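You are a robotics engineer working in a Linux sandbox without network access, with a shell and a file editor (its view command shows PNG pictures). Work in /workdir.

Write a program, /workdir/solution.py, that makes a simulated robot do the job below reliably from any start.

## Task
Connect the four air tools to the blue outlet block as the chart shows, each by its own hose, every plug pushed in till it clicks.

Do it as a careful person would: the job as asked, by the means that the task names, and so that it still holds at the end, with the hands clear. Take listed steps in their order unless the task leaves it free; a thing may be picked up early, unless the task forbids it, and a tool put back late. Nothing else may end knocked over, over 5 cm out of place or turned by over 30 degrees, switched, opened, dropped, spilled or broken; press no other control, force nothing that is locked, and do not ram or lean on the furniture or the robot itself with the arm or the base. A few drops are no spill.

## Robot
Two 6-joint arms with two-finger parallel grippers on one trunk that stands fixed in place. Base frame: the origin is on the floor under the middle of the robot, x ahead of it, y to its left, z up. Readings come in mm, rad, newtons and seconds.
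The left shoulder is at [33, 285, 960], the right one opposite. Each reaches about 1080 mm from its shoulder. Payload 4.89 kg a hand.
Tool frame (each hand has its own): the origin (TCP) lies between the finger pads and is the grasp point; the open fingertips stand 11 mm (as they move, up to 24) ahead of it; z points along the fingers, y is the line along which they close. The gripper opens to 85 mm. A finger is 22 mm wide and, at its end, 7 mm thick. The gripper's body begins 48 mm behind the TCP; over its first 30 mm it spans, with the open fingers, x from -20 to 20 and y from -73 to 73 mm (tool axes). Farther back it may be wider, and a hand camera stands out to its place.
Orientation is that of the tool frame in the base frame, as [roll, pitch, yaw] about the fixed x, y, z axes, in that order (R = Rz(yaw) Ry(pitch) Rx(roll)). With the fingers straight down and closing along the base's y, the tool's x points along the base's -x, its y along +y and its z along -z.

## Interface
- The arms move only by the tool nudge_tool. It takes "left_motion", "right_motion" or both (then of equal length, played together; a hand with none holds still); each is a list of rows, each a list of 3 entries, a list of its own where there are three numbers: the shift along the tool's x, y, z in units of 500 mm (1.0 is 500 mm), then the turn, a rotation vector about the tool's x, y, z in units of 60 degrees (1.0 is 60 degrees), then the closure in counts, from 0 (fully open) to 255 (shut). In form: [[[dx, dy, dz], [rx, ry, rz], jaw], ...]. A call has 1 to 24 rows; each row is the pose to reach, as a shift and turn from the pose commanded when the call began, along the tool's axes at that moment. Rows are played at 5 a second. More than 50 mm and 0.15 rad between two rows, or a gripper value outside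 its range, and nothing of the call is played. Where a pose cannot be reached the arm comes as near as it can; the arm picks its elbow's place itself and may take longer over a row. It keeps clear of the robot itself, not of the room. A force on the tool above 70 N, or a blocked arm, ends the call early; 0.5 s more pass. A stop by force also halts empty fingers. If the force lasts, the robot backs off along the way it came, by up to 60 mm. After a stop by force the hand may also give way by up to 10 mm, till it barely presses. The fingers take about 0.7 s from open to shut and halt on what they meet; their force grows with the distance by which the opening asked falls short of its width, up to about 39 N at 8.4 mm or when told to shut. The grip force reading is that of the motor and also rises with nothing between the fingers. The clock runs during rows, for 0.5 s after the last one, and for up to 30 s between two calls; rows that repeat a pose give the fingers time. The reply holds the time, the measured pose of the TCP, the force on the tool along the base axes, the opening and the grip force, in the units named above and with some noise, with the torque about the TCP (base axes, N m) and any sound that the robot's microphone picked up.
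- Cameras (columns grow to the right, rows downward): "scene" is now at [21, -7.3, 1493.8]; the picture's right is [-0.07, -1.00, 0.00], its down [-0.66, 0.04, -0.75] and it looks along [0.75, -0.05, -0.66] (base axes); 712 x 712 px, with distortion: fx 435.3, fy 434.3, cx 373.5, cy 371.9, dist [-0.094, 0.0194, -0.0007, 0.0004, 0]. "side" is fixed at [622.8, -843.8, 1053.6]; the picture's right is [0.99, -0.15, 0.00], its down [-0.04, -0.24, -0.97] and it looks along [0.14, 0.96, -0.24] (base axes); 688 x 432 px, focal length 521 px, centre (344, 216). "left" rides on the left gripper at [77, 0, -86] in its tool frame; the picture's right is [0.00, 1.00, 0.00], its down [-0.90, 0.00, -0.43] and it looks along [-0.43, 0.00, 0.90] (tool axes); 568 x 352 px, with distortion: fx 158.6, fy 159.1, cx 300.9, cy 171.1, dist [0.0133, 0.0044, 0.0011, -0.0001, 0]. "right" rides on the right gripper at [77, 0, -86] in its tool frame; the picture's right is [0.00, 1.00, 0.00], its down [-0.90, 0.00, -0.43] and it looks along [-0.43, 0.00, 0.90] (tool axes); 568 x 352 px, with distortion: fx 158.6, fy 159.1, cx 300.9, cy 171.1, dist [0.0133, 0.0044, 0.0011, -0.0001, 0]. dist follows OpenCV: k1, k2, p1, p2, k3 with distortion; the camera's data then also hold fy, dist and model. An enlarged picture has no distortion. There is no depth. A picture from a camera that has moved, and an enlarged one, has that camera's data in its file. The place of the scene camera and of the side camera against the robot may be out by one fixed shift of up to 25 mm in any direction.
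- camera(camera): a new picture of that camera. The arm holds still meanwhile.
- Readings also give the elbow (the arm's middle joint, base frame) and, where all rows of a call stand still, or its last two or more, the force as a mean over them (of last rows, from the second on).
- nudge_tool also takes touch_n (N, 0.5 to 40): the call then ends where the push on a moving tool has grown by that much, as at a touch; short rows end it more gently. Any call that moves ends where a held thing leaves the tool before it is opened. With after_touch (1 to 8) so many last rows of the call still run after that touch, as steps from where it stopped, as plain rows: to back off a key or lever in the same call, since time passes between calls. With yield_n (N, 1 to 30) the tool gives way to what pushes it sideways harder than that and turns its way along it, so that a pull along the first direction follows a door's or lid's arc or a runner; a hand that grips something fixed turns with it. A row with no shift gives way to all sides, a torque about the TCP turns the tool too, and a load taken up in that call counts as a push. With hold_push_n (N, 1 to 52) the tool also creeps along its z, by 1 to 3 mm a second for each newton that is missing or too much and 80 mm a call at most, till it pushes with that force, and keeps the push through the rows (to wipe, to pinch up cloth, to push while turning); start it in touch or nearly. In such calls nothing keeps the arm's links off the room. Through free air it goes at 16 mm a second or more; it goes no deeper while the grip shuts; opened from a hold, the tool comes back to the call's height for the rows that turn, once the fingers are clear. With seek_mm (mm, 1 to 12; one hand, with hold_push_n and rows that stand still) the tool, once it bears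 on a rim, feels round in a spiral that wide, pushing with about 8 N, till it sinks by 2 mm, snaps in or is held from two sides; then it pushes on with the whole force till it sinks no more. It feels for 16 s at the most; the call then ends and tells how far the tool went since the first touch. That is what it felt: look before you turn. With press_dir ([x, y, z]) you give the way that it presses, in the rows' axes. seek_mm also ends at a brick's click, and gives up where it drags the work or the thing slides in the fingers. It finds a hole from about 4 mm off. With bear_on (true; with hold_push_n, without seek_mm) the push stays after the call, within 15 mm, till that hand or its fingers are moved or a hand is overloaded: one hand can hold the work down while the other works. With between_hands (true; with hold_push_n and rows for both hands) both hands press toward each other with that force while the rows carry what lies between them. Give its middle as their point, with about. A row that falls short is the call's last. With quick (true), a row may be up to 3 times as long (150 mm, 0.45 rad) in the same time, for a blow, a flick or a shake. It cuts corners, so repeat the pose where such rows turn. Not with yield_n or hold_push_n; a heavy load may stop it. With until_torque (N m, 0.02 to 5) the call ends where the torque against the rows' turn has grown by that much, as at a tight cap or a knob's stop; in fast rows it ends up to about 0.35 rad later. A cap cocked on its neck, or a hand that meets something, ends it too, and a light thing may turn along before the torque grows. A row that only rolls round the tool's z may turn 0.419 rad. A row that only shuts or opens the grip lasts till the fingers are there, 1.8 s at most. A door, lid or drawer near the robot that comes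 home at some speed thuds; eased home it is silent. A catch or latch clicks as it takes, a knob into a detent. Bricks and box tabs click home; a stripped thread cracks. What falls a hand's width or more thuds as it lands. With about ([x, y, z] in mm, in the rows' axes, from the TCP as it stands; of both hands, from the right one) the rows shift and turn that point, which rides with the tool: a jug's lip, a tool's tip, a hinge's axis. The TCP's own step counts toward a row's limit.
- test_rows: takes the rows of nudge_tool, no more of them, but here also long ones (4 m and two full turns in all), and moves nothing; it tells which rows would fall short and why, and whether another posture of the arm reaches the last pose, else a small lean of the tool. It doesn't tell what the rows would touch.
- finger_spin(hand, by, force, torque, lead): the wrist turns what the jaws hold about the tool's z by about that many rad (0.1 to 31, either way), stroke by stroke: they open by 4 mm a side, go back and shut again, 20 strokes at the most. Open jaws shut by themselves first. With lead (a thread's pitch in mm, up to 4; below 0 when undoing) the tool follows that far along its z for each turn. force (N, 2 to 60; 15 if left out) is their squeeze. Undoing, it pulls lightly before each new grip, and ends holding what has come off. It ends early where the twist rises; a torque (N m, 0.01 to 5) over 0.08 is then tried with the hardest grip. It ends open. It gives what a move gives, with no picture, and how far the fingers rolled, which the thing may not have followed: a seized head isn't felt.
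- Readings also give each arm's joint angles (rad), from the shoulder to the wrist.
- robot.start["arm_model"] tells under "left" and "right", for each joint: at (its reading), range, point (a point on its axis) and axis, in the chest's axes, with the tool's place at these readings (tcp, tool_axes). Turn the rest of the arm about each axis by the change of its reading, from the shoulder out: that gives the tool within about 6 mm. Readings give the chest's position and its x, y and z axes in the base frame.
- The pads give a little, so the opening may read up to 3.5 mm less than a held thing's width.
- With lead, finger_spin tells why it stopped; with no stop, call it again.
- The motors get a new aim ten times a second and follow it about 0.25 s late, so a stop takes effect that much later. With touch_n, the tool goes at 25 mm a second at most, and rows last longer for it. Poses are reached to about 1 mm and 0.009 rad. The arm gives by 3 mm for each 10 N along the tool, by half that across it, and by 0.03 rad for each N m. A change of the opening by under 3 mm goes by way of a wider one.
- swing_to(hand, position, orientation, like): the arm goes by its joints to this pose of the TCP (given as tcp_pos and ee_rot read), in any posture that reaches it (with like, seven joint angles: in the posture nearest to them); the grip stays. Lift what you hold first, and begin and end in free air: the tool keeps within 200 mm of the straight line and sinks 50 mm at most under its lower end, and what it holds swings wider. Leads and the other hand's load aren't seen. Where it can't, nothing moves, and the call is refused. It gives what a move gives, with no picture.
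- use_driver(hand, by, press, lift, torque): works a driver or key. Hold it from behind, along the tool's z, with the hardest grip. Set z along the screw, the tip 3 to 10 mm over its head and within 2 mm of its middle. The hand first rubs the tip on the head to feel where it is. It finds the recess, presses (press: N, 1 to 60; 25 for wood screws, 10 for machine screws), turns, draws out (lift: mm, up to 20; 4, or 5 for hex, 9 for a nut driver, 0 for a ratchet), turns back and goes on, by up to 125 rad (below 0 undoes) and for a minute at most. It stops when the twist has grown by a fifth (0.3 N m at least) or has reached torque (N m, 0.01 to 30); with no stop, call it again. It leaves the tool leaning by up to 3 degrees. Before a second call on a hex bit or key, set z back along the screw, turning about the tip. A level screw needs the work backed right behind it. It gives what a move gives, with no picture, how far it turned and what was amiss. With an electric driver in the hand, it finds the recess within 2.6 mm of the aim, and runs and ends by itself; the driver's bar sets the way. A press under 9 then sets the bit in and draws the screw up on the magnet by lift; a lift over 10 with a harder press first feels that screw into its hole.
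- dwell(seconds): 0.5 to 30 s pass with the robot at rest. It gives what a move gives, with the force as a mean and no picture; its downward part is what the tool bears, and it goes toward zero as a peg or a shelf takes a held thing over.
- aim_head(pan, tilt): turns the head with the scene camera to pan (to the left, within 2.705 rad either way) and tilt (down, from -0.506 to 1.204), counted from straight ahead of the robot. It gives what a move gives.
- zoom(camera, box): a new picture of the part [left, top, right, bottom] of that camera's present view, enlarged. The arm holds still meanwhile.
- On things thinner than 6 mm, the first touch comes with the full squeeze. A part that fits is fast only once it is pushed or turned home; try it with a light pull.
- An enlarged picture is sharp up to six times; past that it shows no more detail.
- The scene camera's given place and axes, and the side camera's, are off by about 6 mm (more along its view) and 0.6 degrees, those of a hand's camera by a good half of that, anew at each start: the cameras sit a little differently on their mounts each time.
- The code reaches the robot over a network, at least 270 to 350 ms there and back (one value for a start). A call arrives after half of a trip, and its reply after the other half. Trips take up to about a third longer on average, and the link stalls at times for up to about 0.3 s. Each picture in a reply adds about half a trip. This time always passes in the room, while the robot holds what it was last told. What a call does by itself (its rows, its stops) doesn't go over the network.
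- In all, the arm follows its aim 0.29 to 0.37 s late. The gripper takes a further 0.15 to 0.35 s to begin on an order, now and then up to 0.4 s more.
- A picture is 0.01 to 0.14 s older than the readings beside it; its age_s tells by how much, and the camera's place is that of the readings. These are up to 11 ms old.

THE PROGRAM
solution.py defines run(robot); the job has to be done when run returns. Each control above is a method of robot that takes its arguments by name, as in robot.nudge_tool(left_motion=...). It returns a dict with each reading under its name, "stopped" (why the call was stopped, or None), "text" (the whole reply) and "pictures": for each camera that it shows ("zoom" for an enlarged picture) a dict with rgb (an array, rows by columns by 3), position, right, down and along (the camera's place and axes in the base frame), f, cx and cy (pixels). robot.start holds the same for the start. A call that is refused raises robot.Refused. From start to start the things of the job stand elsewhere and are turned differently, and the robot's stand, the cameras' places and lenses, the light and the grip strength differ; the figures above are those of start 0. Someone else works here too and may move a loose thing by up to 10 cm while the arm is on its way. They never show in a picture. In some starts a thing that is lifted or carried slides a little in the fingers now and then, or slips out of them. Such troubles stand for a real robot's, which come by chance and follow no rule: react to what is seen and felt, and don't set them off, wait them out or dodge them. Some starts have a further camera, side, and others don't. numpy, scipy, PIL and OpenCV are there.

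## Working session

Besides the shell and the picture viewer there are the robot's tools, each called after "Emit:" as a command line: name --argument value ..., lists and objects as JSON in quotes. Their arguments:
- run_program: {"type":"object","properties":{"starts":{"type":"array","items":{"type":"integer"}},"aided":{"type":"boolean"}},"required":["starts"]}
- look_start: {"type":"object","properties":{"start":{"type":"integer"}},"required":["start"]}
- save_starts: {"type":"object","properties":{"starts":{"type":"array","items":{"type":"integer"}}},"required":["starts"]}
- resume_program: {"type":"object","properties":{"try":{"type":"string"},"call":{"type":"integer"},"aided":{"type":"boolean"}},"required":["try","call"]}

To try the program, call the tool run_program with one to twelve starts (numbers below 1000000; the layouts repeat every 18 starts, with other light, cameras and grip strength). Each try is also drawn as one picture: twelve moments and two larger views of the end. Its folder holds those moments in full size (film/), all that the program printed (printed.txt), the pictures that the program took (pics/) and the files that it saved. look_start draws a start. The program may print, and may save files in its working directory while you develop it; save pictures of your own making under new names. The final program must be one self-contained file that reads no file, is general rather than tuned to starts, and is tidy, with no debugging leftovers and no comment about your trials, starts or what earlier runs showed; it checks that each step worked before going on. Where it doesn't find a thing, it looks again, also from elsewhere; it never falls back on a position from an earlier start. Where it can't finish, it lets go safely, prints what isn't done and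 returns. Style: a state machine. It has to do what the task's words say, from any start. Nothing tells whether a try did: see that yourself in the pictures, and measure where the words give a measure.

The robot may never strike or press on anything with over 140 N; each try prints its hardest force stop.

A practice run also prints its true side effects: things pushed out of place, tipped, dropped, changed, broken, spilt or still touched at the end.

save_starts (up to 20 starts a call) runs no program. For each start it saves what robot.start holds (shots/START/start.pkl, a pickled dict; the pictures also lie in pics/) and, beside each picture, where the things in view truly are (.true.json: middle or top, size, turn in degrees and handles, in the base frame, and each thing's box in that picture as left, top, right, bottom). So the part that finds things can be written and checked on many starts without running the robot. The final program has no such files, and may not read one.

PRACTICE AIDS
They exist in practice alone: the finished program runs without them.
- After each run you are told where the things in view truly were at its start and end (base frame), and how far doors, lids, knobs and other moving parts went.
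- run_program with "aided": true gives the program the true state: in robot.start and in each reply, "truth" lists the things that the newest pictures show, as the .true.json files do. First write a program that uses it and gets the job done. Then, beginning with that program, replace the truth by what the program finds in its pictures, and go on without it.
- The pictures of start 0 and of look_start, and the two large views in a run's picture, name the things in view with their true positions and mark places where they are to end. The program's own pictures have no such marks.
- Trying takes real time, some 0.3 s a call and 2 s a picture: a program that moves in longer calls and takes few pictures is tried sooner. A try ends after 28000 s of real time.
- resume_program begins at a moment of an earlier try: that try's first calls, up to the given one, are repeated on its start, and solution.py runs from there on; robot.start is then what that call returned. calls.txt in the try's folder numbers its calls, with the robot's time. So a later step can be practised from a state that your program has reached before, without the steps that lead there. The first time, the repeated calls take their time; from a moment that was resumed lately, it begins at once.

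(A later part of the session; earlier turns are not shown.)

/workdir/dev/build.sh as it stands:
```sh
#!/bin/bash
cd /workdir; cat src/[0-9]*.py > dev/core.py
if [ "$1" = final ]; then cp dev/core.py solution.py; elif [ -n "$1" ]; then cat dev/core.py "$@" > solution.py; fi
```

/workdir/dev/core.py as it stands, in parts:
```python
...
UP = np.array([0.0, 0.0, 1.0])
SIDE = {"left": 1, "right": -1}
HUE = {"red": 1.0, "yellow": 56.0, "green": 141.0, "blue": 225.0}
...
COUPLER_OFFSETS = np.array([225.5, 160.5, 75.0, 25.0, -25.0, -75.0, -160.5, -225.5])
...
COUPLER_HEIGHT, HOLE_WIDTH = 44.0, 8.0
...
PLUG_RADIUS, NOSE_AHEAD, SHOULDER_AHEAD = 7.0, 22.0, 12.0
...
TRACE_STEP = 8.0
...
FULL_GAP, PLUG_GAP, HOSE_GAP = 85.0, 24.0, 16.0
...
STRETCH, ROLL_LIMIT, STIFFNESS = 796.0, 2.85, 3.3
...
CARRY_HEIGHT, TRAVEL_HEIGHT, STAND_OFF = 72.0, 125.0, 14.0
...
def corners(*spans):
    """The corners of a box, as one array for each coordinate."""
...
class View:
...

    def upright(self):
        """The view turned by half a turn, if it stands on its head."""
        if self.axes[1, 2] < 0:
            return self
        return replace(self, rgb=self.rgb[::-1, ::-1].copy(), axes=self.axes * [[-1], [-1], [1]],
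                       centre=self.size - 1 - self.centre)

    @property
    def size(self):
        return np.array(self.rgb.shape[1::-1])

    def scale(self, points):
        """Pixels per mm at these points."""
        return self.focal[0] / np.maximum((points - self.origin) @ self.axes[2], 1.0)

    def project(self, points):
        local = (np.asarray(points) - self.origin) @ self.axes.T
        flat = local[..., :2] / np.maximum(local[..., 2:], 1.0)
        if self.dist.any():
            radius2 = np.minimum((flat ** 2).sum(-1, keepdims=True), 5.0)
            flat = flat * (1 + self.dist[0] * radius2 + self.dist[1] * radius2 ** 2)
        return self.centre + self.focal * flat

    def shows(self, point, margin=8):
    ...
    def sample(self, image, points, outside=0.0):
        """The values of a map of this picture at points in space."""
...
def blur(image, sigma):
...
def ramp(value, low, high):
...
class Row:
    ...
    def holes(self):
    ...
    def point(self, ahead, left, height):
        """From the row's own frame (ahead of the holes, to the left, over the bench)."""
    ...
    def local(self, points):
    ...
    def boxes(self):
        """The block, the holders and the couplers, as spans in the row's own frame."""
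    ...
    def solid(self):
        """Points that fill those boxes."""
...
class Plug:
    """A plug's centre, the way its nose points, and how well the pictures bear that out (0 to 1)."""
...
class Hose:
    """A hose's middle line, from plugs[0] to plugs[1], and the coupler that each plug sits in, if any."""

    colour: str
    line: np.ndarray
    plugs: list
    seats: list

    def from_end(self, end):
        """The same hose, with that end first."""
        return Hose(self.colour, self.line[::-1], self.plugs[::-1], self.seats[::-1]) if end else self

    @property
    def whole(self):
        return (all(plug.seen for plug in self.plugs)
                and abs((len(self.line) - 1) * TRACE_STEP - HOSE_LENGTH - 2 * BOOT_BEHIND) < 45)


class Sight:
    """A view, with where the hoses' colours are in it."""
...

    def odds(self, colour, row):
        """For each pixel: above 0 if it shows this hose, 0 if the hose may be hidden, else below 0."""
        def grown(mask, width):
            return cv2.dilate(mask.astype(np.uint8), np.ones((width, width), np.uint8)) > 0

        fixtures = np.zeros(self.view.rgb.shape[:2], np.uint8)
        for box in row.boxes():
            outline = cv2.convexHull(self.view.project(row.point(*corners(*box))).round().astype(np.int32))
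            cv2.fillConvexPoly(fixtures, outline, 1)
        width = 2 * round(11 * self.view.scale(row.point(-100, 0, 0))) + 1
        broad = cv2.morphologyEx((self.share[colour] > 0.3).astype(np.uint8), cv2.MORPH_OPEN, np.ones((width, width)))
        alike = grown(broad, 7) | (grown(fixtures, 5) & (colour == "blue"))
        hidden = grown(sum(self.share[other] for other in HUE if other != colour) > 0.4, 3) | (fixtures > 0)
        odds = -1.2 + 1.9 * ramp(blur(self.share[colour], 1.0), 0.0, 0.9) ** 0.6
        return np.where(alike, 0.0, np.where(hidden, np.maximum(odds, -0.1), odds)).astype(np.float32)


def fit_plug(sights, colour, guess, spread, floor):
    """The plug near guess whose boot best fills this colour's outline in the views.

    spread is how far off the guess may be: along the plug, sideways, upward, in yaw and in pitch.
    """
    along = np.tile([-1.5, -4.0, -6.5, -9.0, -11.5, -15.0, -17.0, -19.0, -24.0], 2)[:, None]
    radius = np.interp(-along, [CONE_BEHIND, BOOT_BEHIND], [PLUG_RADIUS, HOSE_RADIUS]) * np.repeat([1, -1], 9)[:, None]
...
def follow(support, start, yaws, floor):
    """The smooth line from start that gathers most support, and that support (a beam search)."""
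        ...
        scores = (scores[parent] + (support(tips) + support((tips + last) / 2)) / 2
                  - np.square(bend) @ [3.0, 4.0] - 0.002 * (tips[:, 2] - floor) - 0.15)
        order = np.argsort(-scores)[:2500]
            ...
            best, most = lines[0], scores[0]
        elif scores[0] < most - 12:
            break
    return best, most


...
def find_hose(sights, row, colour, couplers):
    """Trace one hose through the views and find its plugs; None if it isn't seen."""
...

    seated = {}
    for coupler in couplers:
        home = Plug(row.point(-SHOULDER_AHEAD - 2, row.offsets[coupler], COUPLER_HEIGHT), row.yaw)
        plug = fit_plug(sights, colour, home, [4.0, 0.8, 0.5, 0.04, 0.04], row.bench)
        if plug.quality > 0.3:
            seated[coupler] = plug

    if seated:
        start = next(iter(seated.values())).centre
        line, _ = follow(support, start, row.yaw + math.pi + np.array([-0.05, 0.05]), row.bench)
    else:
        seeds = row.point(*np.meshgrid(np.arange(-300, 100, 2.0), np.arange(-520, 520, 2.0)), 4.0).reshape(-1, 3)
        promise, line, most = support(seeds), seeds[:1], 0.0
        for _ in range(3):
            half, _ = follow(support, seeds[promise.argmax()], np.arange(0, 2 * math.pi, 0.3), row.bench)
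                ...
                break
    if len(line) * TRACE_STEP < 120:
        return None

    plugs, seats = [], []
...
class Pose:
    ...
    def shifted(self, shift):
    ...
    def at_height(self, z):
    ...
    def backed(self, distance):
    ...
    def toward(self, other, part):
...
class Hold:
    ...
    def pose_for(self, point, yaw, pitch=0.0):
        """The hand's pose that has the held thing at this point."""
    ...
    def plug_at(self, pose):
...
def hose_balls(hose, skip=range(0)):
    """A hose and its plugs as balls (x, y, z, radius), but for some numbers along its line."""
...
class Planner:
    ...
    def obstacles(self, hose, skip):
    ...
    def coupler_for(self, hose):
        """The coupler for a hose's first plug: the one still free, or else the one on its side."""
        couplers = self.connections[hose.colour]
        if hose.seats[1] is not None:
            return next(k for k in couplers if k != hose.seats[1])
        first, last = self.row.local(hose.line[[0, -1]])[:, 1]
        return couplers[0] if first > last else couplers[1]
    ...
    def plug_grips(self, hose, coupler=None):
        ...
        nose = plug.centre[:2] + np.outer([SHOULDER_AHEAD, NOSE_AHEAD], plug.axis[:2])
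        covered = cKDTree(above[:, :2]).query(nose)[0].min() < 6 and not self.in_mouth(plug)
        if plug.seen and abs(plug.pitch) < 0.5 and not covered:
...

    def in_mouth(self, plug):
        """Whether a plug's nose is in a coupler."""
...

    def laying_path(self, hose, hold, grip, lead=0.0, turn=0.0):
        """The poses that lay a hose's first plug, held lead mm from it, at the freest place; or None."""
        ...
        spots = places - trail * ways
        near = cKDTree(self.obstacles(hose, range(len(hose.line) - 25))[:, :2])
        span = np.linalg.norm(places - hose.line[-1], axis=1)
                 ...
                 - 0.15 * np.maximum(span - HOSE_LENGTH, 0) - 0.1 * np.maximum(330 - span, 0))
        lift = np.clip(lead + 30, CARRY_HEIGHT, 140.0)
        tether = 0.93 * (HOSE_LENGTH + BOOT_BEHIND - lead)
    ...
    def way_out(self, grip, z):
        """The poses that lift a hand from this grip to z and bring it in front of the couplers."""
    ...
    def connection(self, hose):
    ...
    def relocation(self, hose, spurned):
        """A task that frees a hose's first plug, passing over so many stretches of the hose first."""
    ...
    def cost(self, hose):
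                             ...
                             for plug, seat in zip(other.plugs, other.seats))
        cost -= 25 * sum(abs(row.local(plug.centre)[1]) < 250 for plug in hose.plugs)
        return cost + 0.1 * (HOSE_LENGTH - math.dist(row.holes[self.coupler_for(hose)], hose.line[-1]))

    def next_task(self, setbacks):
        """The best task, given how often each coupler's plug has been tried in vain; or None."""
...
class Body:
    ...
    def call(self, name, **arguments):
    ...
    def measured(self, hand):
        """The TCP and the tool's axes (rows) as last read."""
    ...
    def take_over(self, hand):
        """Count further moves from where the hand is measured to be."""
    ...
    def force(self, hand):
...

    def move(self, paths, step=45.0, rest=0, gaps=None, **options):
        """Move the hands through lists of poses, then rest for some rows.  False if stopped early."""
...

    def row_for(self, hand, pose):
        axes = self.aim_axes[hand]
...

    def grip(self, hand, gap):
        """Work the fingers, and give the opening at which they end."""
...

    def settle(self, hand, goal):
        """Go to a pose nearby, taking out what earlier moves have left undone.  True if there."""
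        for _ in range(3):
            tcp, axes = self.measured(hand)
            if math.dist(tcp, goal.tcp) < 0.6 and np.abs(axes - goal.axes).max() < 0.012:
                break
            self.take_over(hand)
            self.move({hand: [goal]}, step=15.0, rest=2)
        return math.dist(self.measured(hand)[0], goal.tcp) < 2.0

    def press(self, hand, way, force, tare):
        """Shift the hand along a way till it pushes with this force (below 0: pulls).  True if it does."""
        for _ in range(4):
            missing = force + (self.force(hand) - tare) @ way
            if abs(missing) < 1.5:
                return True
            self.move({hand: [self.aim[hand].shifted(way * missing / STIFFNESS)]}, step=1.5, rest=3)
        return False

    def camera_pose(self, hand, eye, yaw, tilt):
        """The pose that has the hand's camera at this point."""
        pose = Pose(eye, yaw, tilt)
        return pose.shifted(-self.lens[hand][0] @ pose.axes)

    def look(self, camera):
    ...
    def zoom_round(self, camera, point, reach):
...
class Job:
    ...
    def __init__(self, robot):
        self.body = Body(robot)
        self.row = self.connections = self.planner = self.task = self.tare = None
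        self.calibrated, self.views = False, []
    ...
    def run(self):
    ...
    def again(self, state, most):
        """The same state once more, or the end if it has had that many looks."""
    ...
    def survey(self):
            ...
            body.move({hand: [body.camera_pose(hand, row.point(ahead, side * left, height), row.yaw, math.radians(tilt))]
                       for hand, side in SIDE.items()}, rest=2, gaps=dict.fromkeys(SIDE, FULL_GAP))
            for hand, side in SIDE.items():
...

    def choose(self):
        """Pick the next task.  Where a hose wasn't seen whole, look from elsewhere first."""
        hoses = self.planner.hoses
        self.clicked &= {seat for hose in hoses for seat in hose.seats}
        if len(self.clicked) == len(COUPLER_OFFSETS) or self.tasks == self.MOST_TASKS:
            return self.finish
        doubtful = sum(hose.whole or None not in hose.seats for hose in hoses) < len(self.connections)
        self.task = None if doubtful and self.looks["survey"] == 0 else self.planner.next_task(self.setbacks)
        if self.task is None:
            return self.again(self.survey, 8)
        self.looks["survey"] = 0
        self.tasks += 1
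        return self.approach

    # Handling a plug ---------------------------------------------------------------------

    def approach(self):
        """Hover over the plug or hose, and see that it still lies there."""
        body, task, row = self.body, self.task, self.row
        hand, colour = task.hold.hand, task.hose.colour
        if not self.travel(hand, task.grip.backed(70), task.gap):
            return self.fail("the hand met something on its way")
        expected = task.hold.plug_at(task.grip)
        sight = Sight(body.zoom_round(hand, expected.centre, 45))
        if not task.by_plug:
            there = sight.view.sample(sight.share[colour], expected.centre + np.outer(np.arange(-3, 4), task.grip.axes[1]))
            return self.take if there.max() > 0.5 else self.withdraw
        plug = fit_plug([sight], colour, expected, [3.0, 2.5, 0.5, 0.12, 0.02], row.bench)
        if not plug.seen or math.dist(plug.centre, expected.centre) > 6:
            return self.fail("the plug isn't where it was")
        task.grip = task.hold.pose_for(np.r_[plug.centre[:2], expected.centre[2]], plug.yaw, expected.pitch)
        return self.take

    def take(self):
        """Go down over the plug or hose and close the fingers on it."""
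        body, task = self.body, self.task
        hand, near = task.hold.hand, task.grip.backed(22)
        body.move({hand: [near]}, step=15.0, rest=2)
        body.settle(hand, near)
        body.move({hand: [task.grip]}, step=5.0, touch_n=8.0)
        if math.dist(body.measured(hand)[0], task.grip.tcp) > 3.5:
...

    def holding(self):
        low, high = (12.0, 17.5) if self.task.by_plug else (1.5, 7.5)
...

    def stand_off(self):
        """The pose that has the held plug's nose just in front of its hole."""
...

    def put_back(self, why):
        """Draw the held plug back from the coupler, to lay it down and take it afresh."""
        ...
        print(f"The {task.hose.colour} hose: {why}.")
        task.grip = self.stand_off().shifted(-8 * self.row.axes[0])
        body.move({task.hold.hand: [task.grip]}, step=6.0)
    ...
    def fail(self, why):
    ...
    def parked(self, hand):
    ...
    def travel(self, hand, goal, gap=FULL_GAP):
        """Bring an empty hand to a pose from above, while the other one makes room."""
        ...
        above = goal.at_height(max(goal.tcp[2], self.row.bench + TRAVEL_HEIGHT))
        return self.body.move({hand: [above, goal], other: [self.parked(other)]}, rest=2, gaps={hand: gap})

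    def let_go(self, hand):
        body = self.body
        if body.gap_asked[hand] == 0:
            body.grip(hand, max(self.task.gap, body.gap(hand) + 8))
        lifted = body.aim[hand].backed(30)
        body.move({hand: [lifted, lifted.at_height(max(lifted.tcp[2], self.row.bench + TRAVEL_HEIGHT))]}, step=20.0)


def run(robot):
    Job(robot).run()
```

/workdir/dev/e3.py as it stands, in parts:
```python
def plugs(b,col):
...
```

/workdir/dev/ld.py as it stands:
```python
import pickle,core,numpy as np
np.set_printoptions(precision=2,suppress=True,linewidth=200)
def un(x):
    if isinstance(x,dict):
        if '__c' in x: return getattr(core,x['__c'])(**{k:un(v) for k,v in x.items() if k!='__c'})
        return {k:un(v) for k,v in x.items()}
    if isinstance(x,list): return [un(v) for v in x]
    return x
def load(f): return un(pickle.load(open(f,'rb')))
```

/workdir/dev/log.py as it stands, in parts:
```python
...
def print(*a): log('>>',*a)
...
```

```bash
cd /workdir/src && python - <<'EOF'
s=open('50_hoses.py').read()
old=s[s.index("    def odds("):s.index("def fit_plug")]
new='''    def odds(self, colour, row):
        """For each pixel: above 0 if it shows this hose, about 0 if the hose may be hidden, else below 0."""
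        def grown(mask, width):
            return cv2.dilate(mask.astype(np.uint8), np.ones((width, width), np.uint8)) > 0

        fixtures = np.zeros(self.view.rgb.shape[:2], np.uint8)
        for box in row.boxes():
            outline = cv2.convexHull(self.view.project(row.point(*corners(*box))).round().astype(np.int32))
            cv2.fillConvexPoly(fixtures, outline, 1)
        share = self.share[colour]
        if colour == "blue":  # The block is blue too, but darker.
            share = np.where(grown(fixtures, 5), share * ramp(self.colours.light, 0.65, 0.9), share)
        width = 2 * round(12 * self.view.scale(row.point(-100, 0, 0))) + 1
        broad = cv2.morphologyEx((share > 0.3).astype(np.uint8), cv2.MORPH_OPEN, np.ones((width, width)))
        others = sum(self.share[other] for other in HUE if other != colour)
        hidden = np.where(fixtures, -0.7, np.where(grown(others > 0.4, 3), 0.0, -1.2))
        odds = np.maximum(-1.2 + 1.9 * ramp(blur(share, 1.0), 0.0, 0.8) ** 0.6, hidden)
        return np.where(grown(broad, 7), 0.0, odds).astype(np.float32)


'''
s=s.replace(old,new)
s=s.replace("0.002 * (tips[:, 2] - floor) - 0.15)","0.002 * (tips[:, 2] - floor) - 0.65)")
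s=s.replace("elif scores[0] < most - 12:","elif scores[0] < most - 15:")
s=s.replace('''    """A hose's middle line, from plugs[0] to plugs[1], and the coupler that each plug sits in, if any."""''','''    """A hose's middle line, from plugs[0] to plugs[1], and the coupler that each nose is in, if any."""''')
old=s[s.index("    seated = {}\n"):s.index("    else:\n        seeds")]
new='''    seated = {}
    for coupler in couplers:
        home = Plug(row.point(-SHOULDER_AHEAD - 4, row.offsets[coupler], COUPLER_HEIGHT), row.yaw)
        plug = fit_plug(sights, colour, home, [6.0, 0.8, 0.8, 0.04, 0.06], row.bench)
        if plug.quality > 0.4 and math.dist(plug.centre + NOSE_AHEAD * plug.axis, row.holes[coupler]) < 14:
            seated[coupler] = plug

    if seated:
        first, *second = seated.values()
        line, _ = follow(support, first.centre, row.yaw + math.pi + np.array([-0.05, 0.05]), row.bench)
        for plug in second:
            arrived = np.linalg.norm(line - plug.centre, axis=1) < 12
            line = line[:arrived.argmax() + 1] if arrived.any() else np.vstack([line, plug.centre])
'''
s=s.replace(old,new)
s=s.replace('''    if len(line) * TRACE_STEP < 120:
        return None
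''','''    if len(line) * TRACE_STEP < 160:
        return None
''')
open('50_hoses.py','w').write(s)

s=open('55_plan.py').read()
s=s.replace('''    @property
    def gap(self):
        return PLUG_GAP if self.by_plug else HOSE_GAP
''','''    @property
    def gap(self):
        return PLUG_GAP if self.by_plug else HOSE_GAP

    @property
    def in_mouth(self):
        """Whether the plug's nose is in the coupler already."""
        return self.hose.seats[0] is not None
''')
s=s.replace('''        """The coupler for a hose's first plug: the one still free, or else the one on its side."""
        couplers = self.connections[hose.colour]
''','''        """The coupler for a hose's first plug: the one it is in, the one still free, or the one on its side."""
        couplers = self.connections[hose.colour]
        if hose.seats[0] is not None:
            return hose.seats[0]
''')
s=s.replace("< 6 and not self.in_mouth(plug)","< 6 and hose.seats[0] is None")
old=s[s.index("    def in_mouth(self, plug):"):s.index("    def laying_path")]
s=s.replace(old,"")
old=s[s.index("        near = cKDTree(self.obstacles(hose, range(len"):s.index("        lift = np.clip")]
new='''        hoses = np.vstack([hose_balls(hose, range(len(hose.line) - 25)), *map(hose_balls, self.others(hose))])
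        to_hoses, to_solid = cKDTree(hoses[:, :2]), cKDTree(self.solid[:, :2])
        span, carried = (np.linalg.norm(places - hose.line[end], axis=1) for end in (-1, 0))
        merit = (np.minimum(to_hoses.query(places[:, :2])[0], 55) + np.minimum(to_hoses.query(spots[:, :2])[0], 25)
                 + 0.5 * np.minimum(to_solid.query(places[:, :2])[0], 110) - 0.03 * carried
                 + 0.3 * np.minimum(carried, 60) - 0.15 * np.maximum(np.abs(span - 400) - 40, 0))
'''
s=s.replace(old,new)
s=s.replace('''        cost -= 25 * sum(abs(row.local(plug.centre)[1]) < 250 for plug in hose.plugs)
''','''        for ahead, left, _ in row.local(hose.line[[0, -1]]):
            cost -= (25 + max(-150 - ahead, 0)) * (abs(left) < 250)
''')
old=s[s.index("    def next_task"):]
new='''    def next_task(self, clicked, setbacks):
        """The best task, given the finished couplers and how often each other one was tried; or None."""
        choices = []
        for hose in (hose.from_end(end) for hose in self.hoses for end in (0, 1)):
            coupler = self.coupler_for(hose)
            if coupler not in clicked:
                tries, loose = setbacks[coupler], hose.seats[0] is None
                task = self.connection(hose) if tries % 4 < 3 or not loose else None
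                cost = self.cost(hose) + 120 * (task is None) + 70 * tries + 150 * (not hose.whole)
                choices.append((cost, hose, task, loose, tries))
        for _, hose, task, loose, tries in sorted(choices, key=lambda choice: choice[0]):
            if task is None and loose:
                task = self.relocation(hose, tries // 2 % 3)
            if task:
                return task
        return None


'''
s=s.replace(old,new)
s=s.replace('''        if hose.seats[1] is not None:
            return -300.0
''','''        if hose.seats != [None, None]:
            return -300.0
''')
open('55_plan.py','w').write(s)

s=open('60_body.py').read()
old=s[s.index("    def move(self"):s.index("    def row_for")]
new='''    def move(self, paths, step=45.0, wait=0, rest=0, gaps=None, **options):
        """Wait some rows, move the hands through lists of poses, rest some rows.  False if stopped early."""
        self.gap_asked.update(gaps or {})
        plans = {}
        for hand, path in paths.items():
            last = self.aim[hand]
            plans[hand] = [last] * wait
            for goal in path:
                angle = math.hypot(goal.yaw - last.yaw, goal.tilt - last.tilt)
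                count = max(1, math.ceil(max(math.dist(goal.tcp, last.tcp) / step, angle / 0.14)))
                plans[hand] += [last.toward(goal, (k + 1) / count) for k in range(count)]
                last = goal
        total = max(map(len, plans.values())) + rest
        for first in range(0, total, 24):
            motions = {}
            for hand, plan in plans.items():
                poses = [plan[min(k, len(plan) - 1)] for k in range(first, min(total, first + 24))]
                motions[hand + "_motion"] = [self.row_for(hand, pose) for pose in poses]
                self.aim[hand], self.aim_axes[hand] = poses[-1], poses[-1].axes
            if self.call("nudge_tool", **motions, **options)["stopped"]:
                for hand in paths:
                    self.take_over(hand)
                return False
        return True

'''
s=s.replace(old,new)
old=s[s.index("    def grip(self"):s.index("    def camera_pose")]
new='''    def settle(self, hand, goal):
        """Go to a pose nearby, taking out what earlier moves have left undone.  True if there."""
        for _ in range(3):
            tcp, axes = self.measured(hand)
            if math.dist(tcp, goal.tcp) < 1.2 and np.abs(axes - goal.axes).max() < 0.02:
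                break
            self.take_over(hand)
            self.move({hand: [goal]}, step=6.0, rest=1)
        return math.dist(self.measured(hand)[0], goal.tcp) < 2.5

    def push_along(self, hand, way, tare):
        """How hard the hand pushes along a way; below 0 if it pulls."""
        return (tare - self.force(hand)) @ way

    def press(self, hand, way, tare, low, high):
        """Shift the hand along a way till its push is between low and high.  True if it is."""
        for _ in range(4):
            push = self.push_along(hand, way, tare)
            if low < push < high:
                return True
            self.move({hand: [self.aim[hand].shifted(way * ((low + high) / 2 - push) / STIFFNESS)]}, step=1.5, rest=2)
        return low < self.push_along(hand, way, tare) < high

'''
s=s.replace(old,new)
open('60_body.py','w').write(s)

s=open('70_job.py').read()
old=s[s.index("    def choose(self)"):s.index("    def holding(self)")]
new='''    def choose(self):
        """Pick the next task.  Where a hose wasn't seen whole, look from elsewhere first."""
        hoses = self.planner.hoses
        home = {seat for hose in hoses for seat, plug in zip(hose.seats, hose.plugs)
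                if seat is not None and self.row.local(plug.centre)[0] > -SHOULDER_AHEAD - 2.5}
        for hose in hoses:
            if hose.whole:
                self.clicked -= set(self.connections[hose.colour]) - home
        if len(self.clicked & home) == len(COUPLER_OFFSETS) or self.tasks == self.MOST_TASKS:
            return self.finish
        doubtful = sum(hose.whole or None not in hose.seats for hose in hoses) < len(self.connections)
        if doubtful and self.looks["survey"] == 0:
            return self.again(self.survey, 5)
        self.task = self.planner.next_task(self.clicked, self.setbacks)
        if self.task is None:
            return self.again(self.survey, 5)
        self.looks["survey"] = 0
        self.tasks += 1
        return self.approach

    # Handling a plug ---------------------------------------------------------------------

    def approach(self):
        """Hover over the plug or hose, and see that it still lies there."""
        body, task, row = self.body, self.task, self.row
        hand, colour = task.hold.hand, task.hose.colour
        if not self.travel(hand, task.grip.backed(55), task.gap):
            return self.fail("the hand met something on its way")
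        self.target = expected = task.hold.plug_at(task.grip)
        sight = Sight(body.zoom_round(hand, expected.centre, 42))
        if not task.by_plug:
            across = expected.centre + np.outer(np.arange(-3, 4), task.grip.axes[1])
            there = sight.view.sample(sight.share[colour], across).max() > 0.5
            return self.take if there else self.fail("it isn't where it was")
        plug = fit_plug([sight], colour, expected, [3.0, 2.5, 0.5, 0.12, 0.02], row.bench)
        if not plug.seen or math.dist(plug.centre, expected.centre) > 6:
            return self.fail("the plug isn't where it was")
        if not task.in_mouth:
            self.target = replace(expected, centre=np.r_[plug.centre[:2], expected.centre[2]], yaw=plug.yaw)
            task.grip = task.hold.pose_for(self.target.centre, plug.yaw, expected.pitch)
        return self.take

    def take(self):
        """Go down over the plug or hose till the fingertips feel the bench, and close them."""
        body, task = self.body, self.task
        hand = task.hold.hand
        self.tare = body.force(hand)
        body.take_over(hand)
        body.move({hand: [task.grip, task.grip.shifted(-2.5 * UP)]}, step=5.0, touch_n=8.0)
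        if body.measured(hand)[0][2] > task.grip.tcp[2] + 2.5:
            return self.fail("the fingers landed on something")
        if body.push_along(hand, -UP, self.tare) > 4:
            body.press(hand, -UP, self.tare, -1.0, 4.0)
        body.move({hand: [body.aim[hand]]}, rest=2, gaps={hand: 0.0})
        if not self.holding():
            return self.fail("the fingers didn't close on it alone")
        tcp, axes = body.measured(hand)
        task.hold = replace(task.hold, place=axes @ (self.target.centre + 0.7 * UP - tcp) * [1, 0, 1])
        return self.lay_down if task.path else self.push if task.in_mouth else self.carry

'''
s=s.replace(old,new)
s=s.replace("self.row = self.connections = self.planner = self.task = self.tare = None","self.row = self.connections = self.planner = None\n        self.task = self.target = self.tare = None")
old=s[s.index("    def stand_off(self)"):s.index("    def put_back(self")]
new='''    def before_hole(self, distance):
        """The pose that has the held plug's nose this far in front of its hole."""
        centre = self.row.holes[self.task.coupler] - (NOSE_AHEAD + distance) * self.row.axes[0]
        return self.task.hold.pose_for(centre + 0.3 * UP, self.row.yaw)

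    def carry(self):
        """Lift the plug and bring it in front of its coupler."""
        body, task = self.body, self.task
        goal = self.before_hole(STAND_OFF)
        above = self.before_hole(STAND_OFF + 4).shifted((CARRY_HEIGHT - COUPLER_HEIGHT) * UP)
        path = [*self.planner.way_out(task.grip, above.tcp[2]), above, above.toward(goal, 0.7), goal]
        arrived = body.move({task.hold.hand: path}, step=25.0, rest=1)
        if not self.holding():
            return self.fail("the plug slipped out")
        return self.line_up if arrived else self.fail("the hand met something on its way")

    def line_up(self):
        """See how the plug sits in the fingers, and set its nose before the hole."""
        body, task = self.body, self.task
        hand = task.hold.hand
        pose = body.pose(hand)
        expected = task.hold.plug_at(pose)
        sight = Sight(body.zoom_round(hand, expected.centre, 32))
        plug = fit_plug([sight], task.hose.colour, expected, [2.0, 0.7, 1.0, 0.03, 0.04], self.row.bench)
        if not plug.seen or math.dist(plug.centre, expected.centre) > 5:
            return self.put_back("the plug has shifted in the fingers")
        task.hold = replace(task.hold, place=pose.axes @ (plug.centre - pose.tcp))
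        self.tare = body.force(hand)
        return self.push if body.settle(hand, self.before_hole(5)) else self.put_back("the coupler is out of reach")

    def push(self):
        """Push the plug in till it snaps; if it bears on the rim instead, feel for the hole."""
        body, task, way = self.body, self.task, self.row.axes[0]
        hand, body.sounds = task.hold.hand, ""
        depth = (self.before_hole(-19).tcp - body.aim[hand].tcp) @ way
        body.move({hand: [body.aim[hand].shifted(depth * way)]}, step=1.8, touch_n=26.0)
        if "snap" not in body.sounds and self.holding() and not task.in_mouth:
            body.move({hand: [body.aim[hand]]}, rest=2, hold_push_n=26.0, seek_mm=6.0,
                      press_dir=(body.aim_axes[hand] @ way).tolist())
            body.take_over(hand)
        if not self.holding():
            return self.fail("the plug slipped out")
        return self.try_pull if "snap" in body.sounds or task.in_mouth else self.put_back("the plug didn't snap in")

    def try_pull(self):
        """Pull lightly on the plug; if it stays in, let it go."""
        body, hand, way = self.body, self.task.hold.hand, self.row.axes[0]
        body.press(hand, way, self.tare, -2.0, 8.0)
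        seated = body.measured(hand)[0]
        held = body.press(hand, way, self.tare, -6.5, -1.8)
        if not held or "pop" in body.sounds or (seated - body.measured(hand)[0]) @ way > 3:
            return self.put_back("the plug came out again")
        self.clicked.add(self.task.coupler)
        print(f"The {self.task.hose.colour} hose has clicked into coupler {self.task.coupler}.")
        return self.withdraw

'''
s=s.replace(old,new)
s=s.replace("task.grip = self.stand_off().shifted(-8 * self.row.axes[0])","task.grip = self.before_hole(STAND_OFF + 8)")
old=s[s.index("    def let_go(self"):s.index("def run(robot)")]
new='''    def let_go(self, hand):
        body = self.body
        shut = body.gap_asked[hand] == 0
        lifted = body.aim[hand].backed(30)
        body.move({hand: [lifted, lifted.at_height(max(lifted.tcp[2], self.row.bench + TRAVEL_HEIGHT))]}, step=25.0,
                  wait=5 * shut, gaps={hand: max(self.task.gap, body.gap(hand) + 8)} if shut else None)


'''
s=s.replace(old,new)
s=s.replace("for hand, side in SIDE.items()}, rest=2, gaps=dict.fromkeys(SIDE, FULL_GAP))","for hand, side in SIDE.items()}, rest=1, gaps=dict.fromkeys(SIDE, FULL_GAP))")
s=s.replace("other: [self.parked(other)]}, rest=2,","other: [self.parked(other)]}, rest=1,")
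open('70_job.py','w').write(s)
EOF
cd ../dev; ./build.sh; cat > t7.py <<'EOF'
"""re-trace all surveys of runs; report"""
from ld import *
from core import *
import sys,glob
from multiprocessing import Pool
CON={'yellow':[1,5],'blue':[4,7],'red':[0,3],'green':[2,6]}
def one(a):
    i,d=a; si=[Sight(v) for v in d['views']]; out=[]
    for c in CON:
        h=find_hose(si,d['row'],c,CON[c])
        out.append(c[0]+' None' if h is None else '%s%d%s %s q%.2f/%.2f'%(c[0],len(h.line),'' if h.whole else '!!',''.join('-' if s is None else str(s) for s in h.seats),*[p.quality for p in h.plugs]))
    return i,d['call'],' | '.join(out)
if __name__=='__main__':
  for r in sys.argv[1:]:
    if r.startswith('-'): continue
    for f in sorted(glob.glob(f'../runs/{r}*/d.pkl')):
        S=[d for d in load(f) if d['kind']=='survey']
        with Pool(2) as p: R=p.map(one,list(enumerate(S)))
        print(f,len(R))
        for x in R:
            if '-a' in sys.argv or '!!' in x[2] or 'None' in x[2]: print(*x)
EOF
time OMP_NUM_THREADS=1 python t7.py 008
```

```text
../runs/008_start18/d.pkl 86
2 81 y61 1- q0.74/0.70 | b62 -- q0.76/0.67 | r61 0- q0.75/0.73 | g35!! -- q0.70/0.22
45 655 y61 15 q0.74/0.79 | b61 4- q0.64/0.77 | r61 03 q0.75/0.81 | g48!! 2- q0.79/0.36
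46 661 y61 15 q0.74/0.78 | b61 4- q0.63/0.76 | r61 03 q0.75/0.80 | g49!! 2- q0.78/0.28
47 677 y61 15 q0.74/0.78 | b61 4- q0.62/0.77 | r43!! 0- q0.74/0.28 | g48!! 2- q0.78/0.24
48 683 y61 15 q0.74/0.77 | b61 4- q0.63/0.76 | r42!! 0- q0.74/0.18 | g50!! 2- q0.78/0.27
49 700 y61 15 q0.73/0.78 | b61 4- q0.63/0.78 | r42!! 0- q0.75/0.27 | g47!! 2- q0.79/0.32
50 706 y61 15 q0.74/0.77 | b61 4- q0.63/0.76 | r42!! 0- q0.74/0.28 | g47!! 2- q0.79/0.30
51 736 y61 15 q0.74/0.79 | b61 4- q0.63/0.76 | r43!! 0- q0.76/0.28 | g47!! 2- q0.80/0.30
52 742 y61 15 q0.74/0.77 | b61 4- q0.63/0.76 | r43!! 0- q0.74/0.28 | g47!! 2- q0.78/0.31
53 760 y61 1- q0.74/0.76 | b61 4- q0.63/0.77 | r41!! 0- q0.75/0.27 | g47!! 2- q0.79/0.30
54 766 y61 1- q0.74/0.73 | b62 4- q0.63/0.75 | r41!! 0- q0.75/0.25 | g47!! 2- q0.79/0.30
55 790 y61 15 q0.74/0.79 | b61 4- q0.63/0.77 | r41!! 0- q0.75/0.27 | g48!! 2- q0.79/0.26
56 796 y61 15 q0.74/0.77 | b61 4- q0.62/0.76 | r42!! 0- q0.74/0.25 | g47!! 2- q0.78/0.28
57 813 y61 15 q0.74/0.78 | b61 4- q0.63/0.77 | r64 0- q0.75/0.31 | g48!! 2- q0.80/0.25
58 819 y61 15 q0.74/0.77 | b61 4- q0.63/0.76 | r47!! 0- q0.74/0.22 | g49!! 2- q0.79/0.27
59 844 y61 15 q0.74/0.78 | b61 47 q0.62/0.77 | r40!! 0- q0.75/0.34 | g49!! 2- q0.79/0.33
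60 850 y61 15 q0.73/0.77 | b61 47 q0.63/0.77 | r44!! 0- q0.73/0.23 | g50!! 2- q0.78/0.32
61 867 y61 15 q0.74/0.78 | b61 47 q0.64/0.78 | r48!! -- q0.67/0.67 | g49!! 2- q0.79/0.32
62 873 y61 15 q0.73/0.77 | b61 47 q0.63/0.76 | r48!! -- q0.67/0.67 | g49!! 2- q0.78/0.31
63 891 y48!! 1- q0.73/0.23 | b61 47 q0.63/0.77 | r49!! -- q0.66/0.66 | g48!! 2- q0.79/0.32
64 897 y48!! 1- q0.74/0.23 | b61 47 q0.63/0.76 | r None | g49!! 2- q0.78/0.32
65 915 y48!! 1- q0.74/0.72 | b61 47 q0.64/0.78 | r46!! -- q0.67/0.67 | g47!! 2- q0.79/0.33
66 921 y48!! 1- q0.74/0.70 | b61 47 q0.64/0.77 | r None | g49!! 2- q0.79/0.32
67 946 y49!! 15 q0.74/0.79 | b61 47 q0.63/0.78 | r28!! -- q0.34/0.67 | g49!! 2- q0.79/0.39
68 952 y49!! 15 q0.74/0.77 | b61 47 q0.63/0.77 | r31!! -- q0.68/0.31 | g49!! 2- q0.78/0.35
69 971 y49!! 15 q0.74/0.78 | b61 47 q0.63/0.78 | r30!! -- q0.73/0.25 | g47!! 2- q0.79/0.30
70 977 y49!! 15 q0.74/0.77 | b61 47 q0.64/0.77 | r43!! -- q0.73/0.72 | g49!! 2- q0.79/0.36
71 989 y49!! 15 q0.74/0.78 | b61 47 q0.64/0.77 | r21!! -- q0.72/0.32 | g49!! 2- q0.79/0.39
72 995 y49!! 15 q0.74/0.77 | b62 47 q0.64/0.75 | r21!! -- q0.73/0.30 | g49!! 2- q0.79/0.37
73 1009 y49!! 15 q0.74/0.78 | b61 47 q0.63/0.76 | r21!! -- q0.72/0.31 | g47!! 2- q0.79/0.31
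74 1015 y49!! 15 q0.74/0.77 | b62 47 q0.63/0.75 | r44!! -- q0.72/0.72 | g49!! 2- q0.78/0.36
75 1032 y49!! 15 q0.74/0.78 | b62 47 q0.48/0.78 | r43!! -- q0.74/0.74 | g61 -- q0.44/0.69
76 1038 y45!! 15 q0.74/0.77 | b61 47 q0.47/0.76 | r21!! -- q0.28/0.72 | g61 -- q0.45/0.72
77 1056 y49!! 15 q0.73/0.73 | b61 47 q0.64/0.78 | r44!! -- q0.72/0.72 | g41!! -- q0.34/0.56
78 1062 y50!! 15 q0.73/0.73 | b61 47 q0.64/0.77 | r21!! -- q0.29/0.73 | g41!! -- q0.59/0.31
79 1077 y49!! 15 q0.74/0.78 | b62 47 q0.64/0.77 | r21!! -- q0.31/0.72 | g60 -- q0.67/0.69
80 1083 y45!! 15 q0.73/0.77 | b61 47 q0.63/0.76 | r44!! -- q0.73/0.22 | g61 -- q0.65/0.65
81 1098 y49!! 15 q0.73/0.78 | b61 47 q0.63/0.77 | r44!! -- q0.72/0.72 | g46!! -- q0.67/0.31
82 1104 y45!! 15 q0.73/0.77 | b62 47 q0.64/0.76 | r21!! -- q0.29/0.73 | g60 -- q0.75/0.66
83 1117 y48!! 15 q0.73/0.78 | b61 47 q0.63/0.77 | r21!! -- q0.31/0.71 | g45!! -- q0.68/0.30
84 1123 y45!! 15 q0.72/0.77 | b61 47 q0.64/0.76 | r21!! -- q0.29/0.72 | g46!! -- q0.31/0.65
85 1140 y45!! 15 q0.74/0.77 | b61 4- q0.63/0.74 | r21!! -- q0.30/0.72 | g60 -- q0.77/0.67
real	1m27.717s
user	2m44.543s
sys	0m0.725s
```

```bash
cd /workdir/dev; python sv.py 008 2,47,69 12 re
```

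```text
(no output)
```

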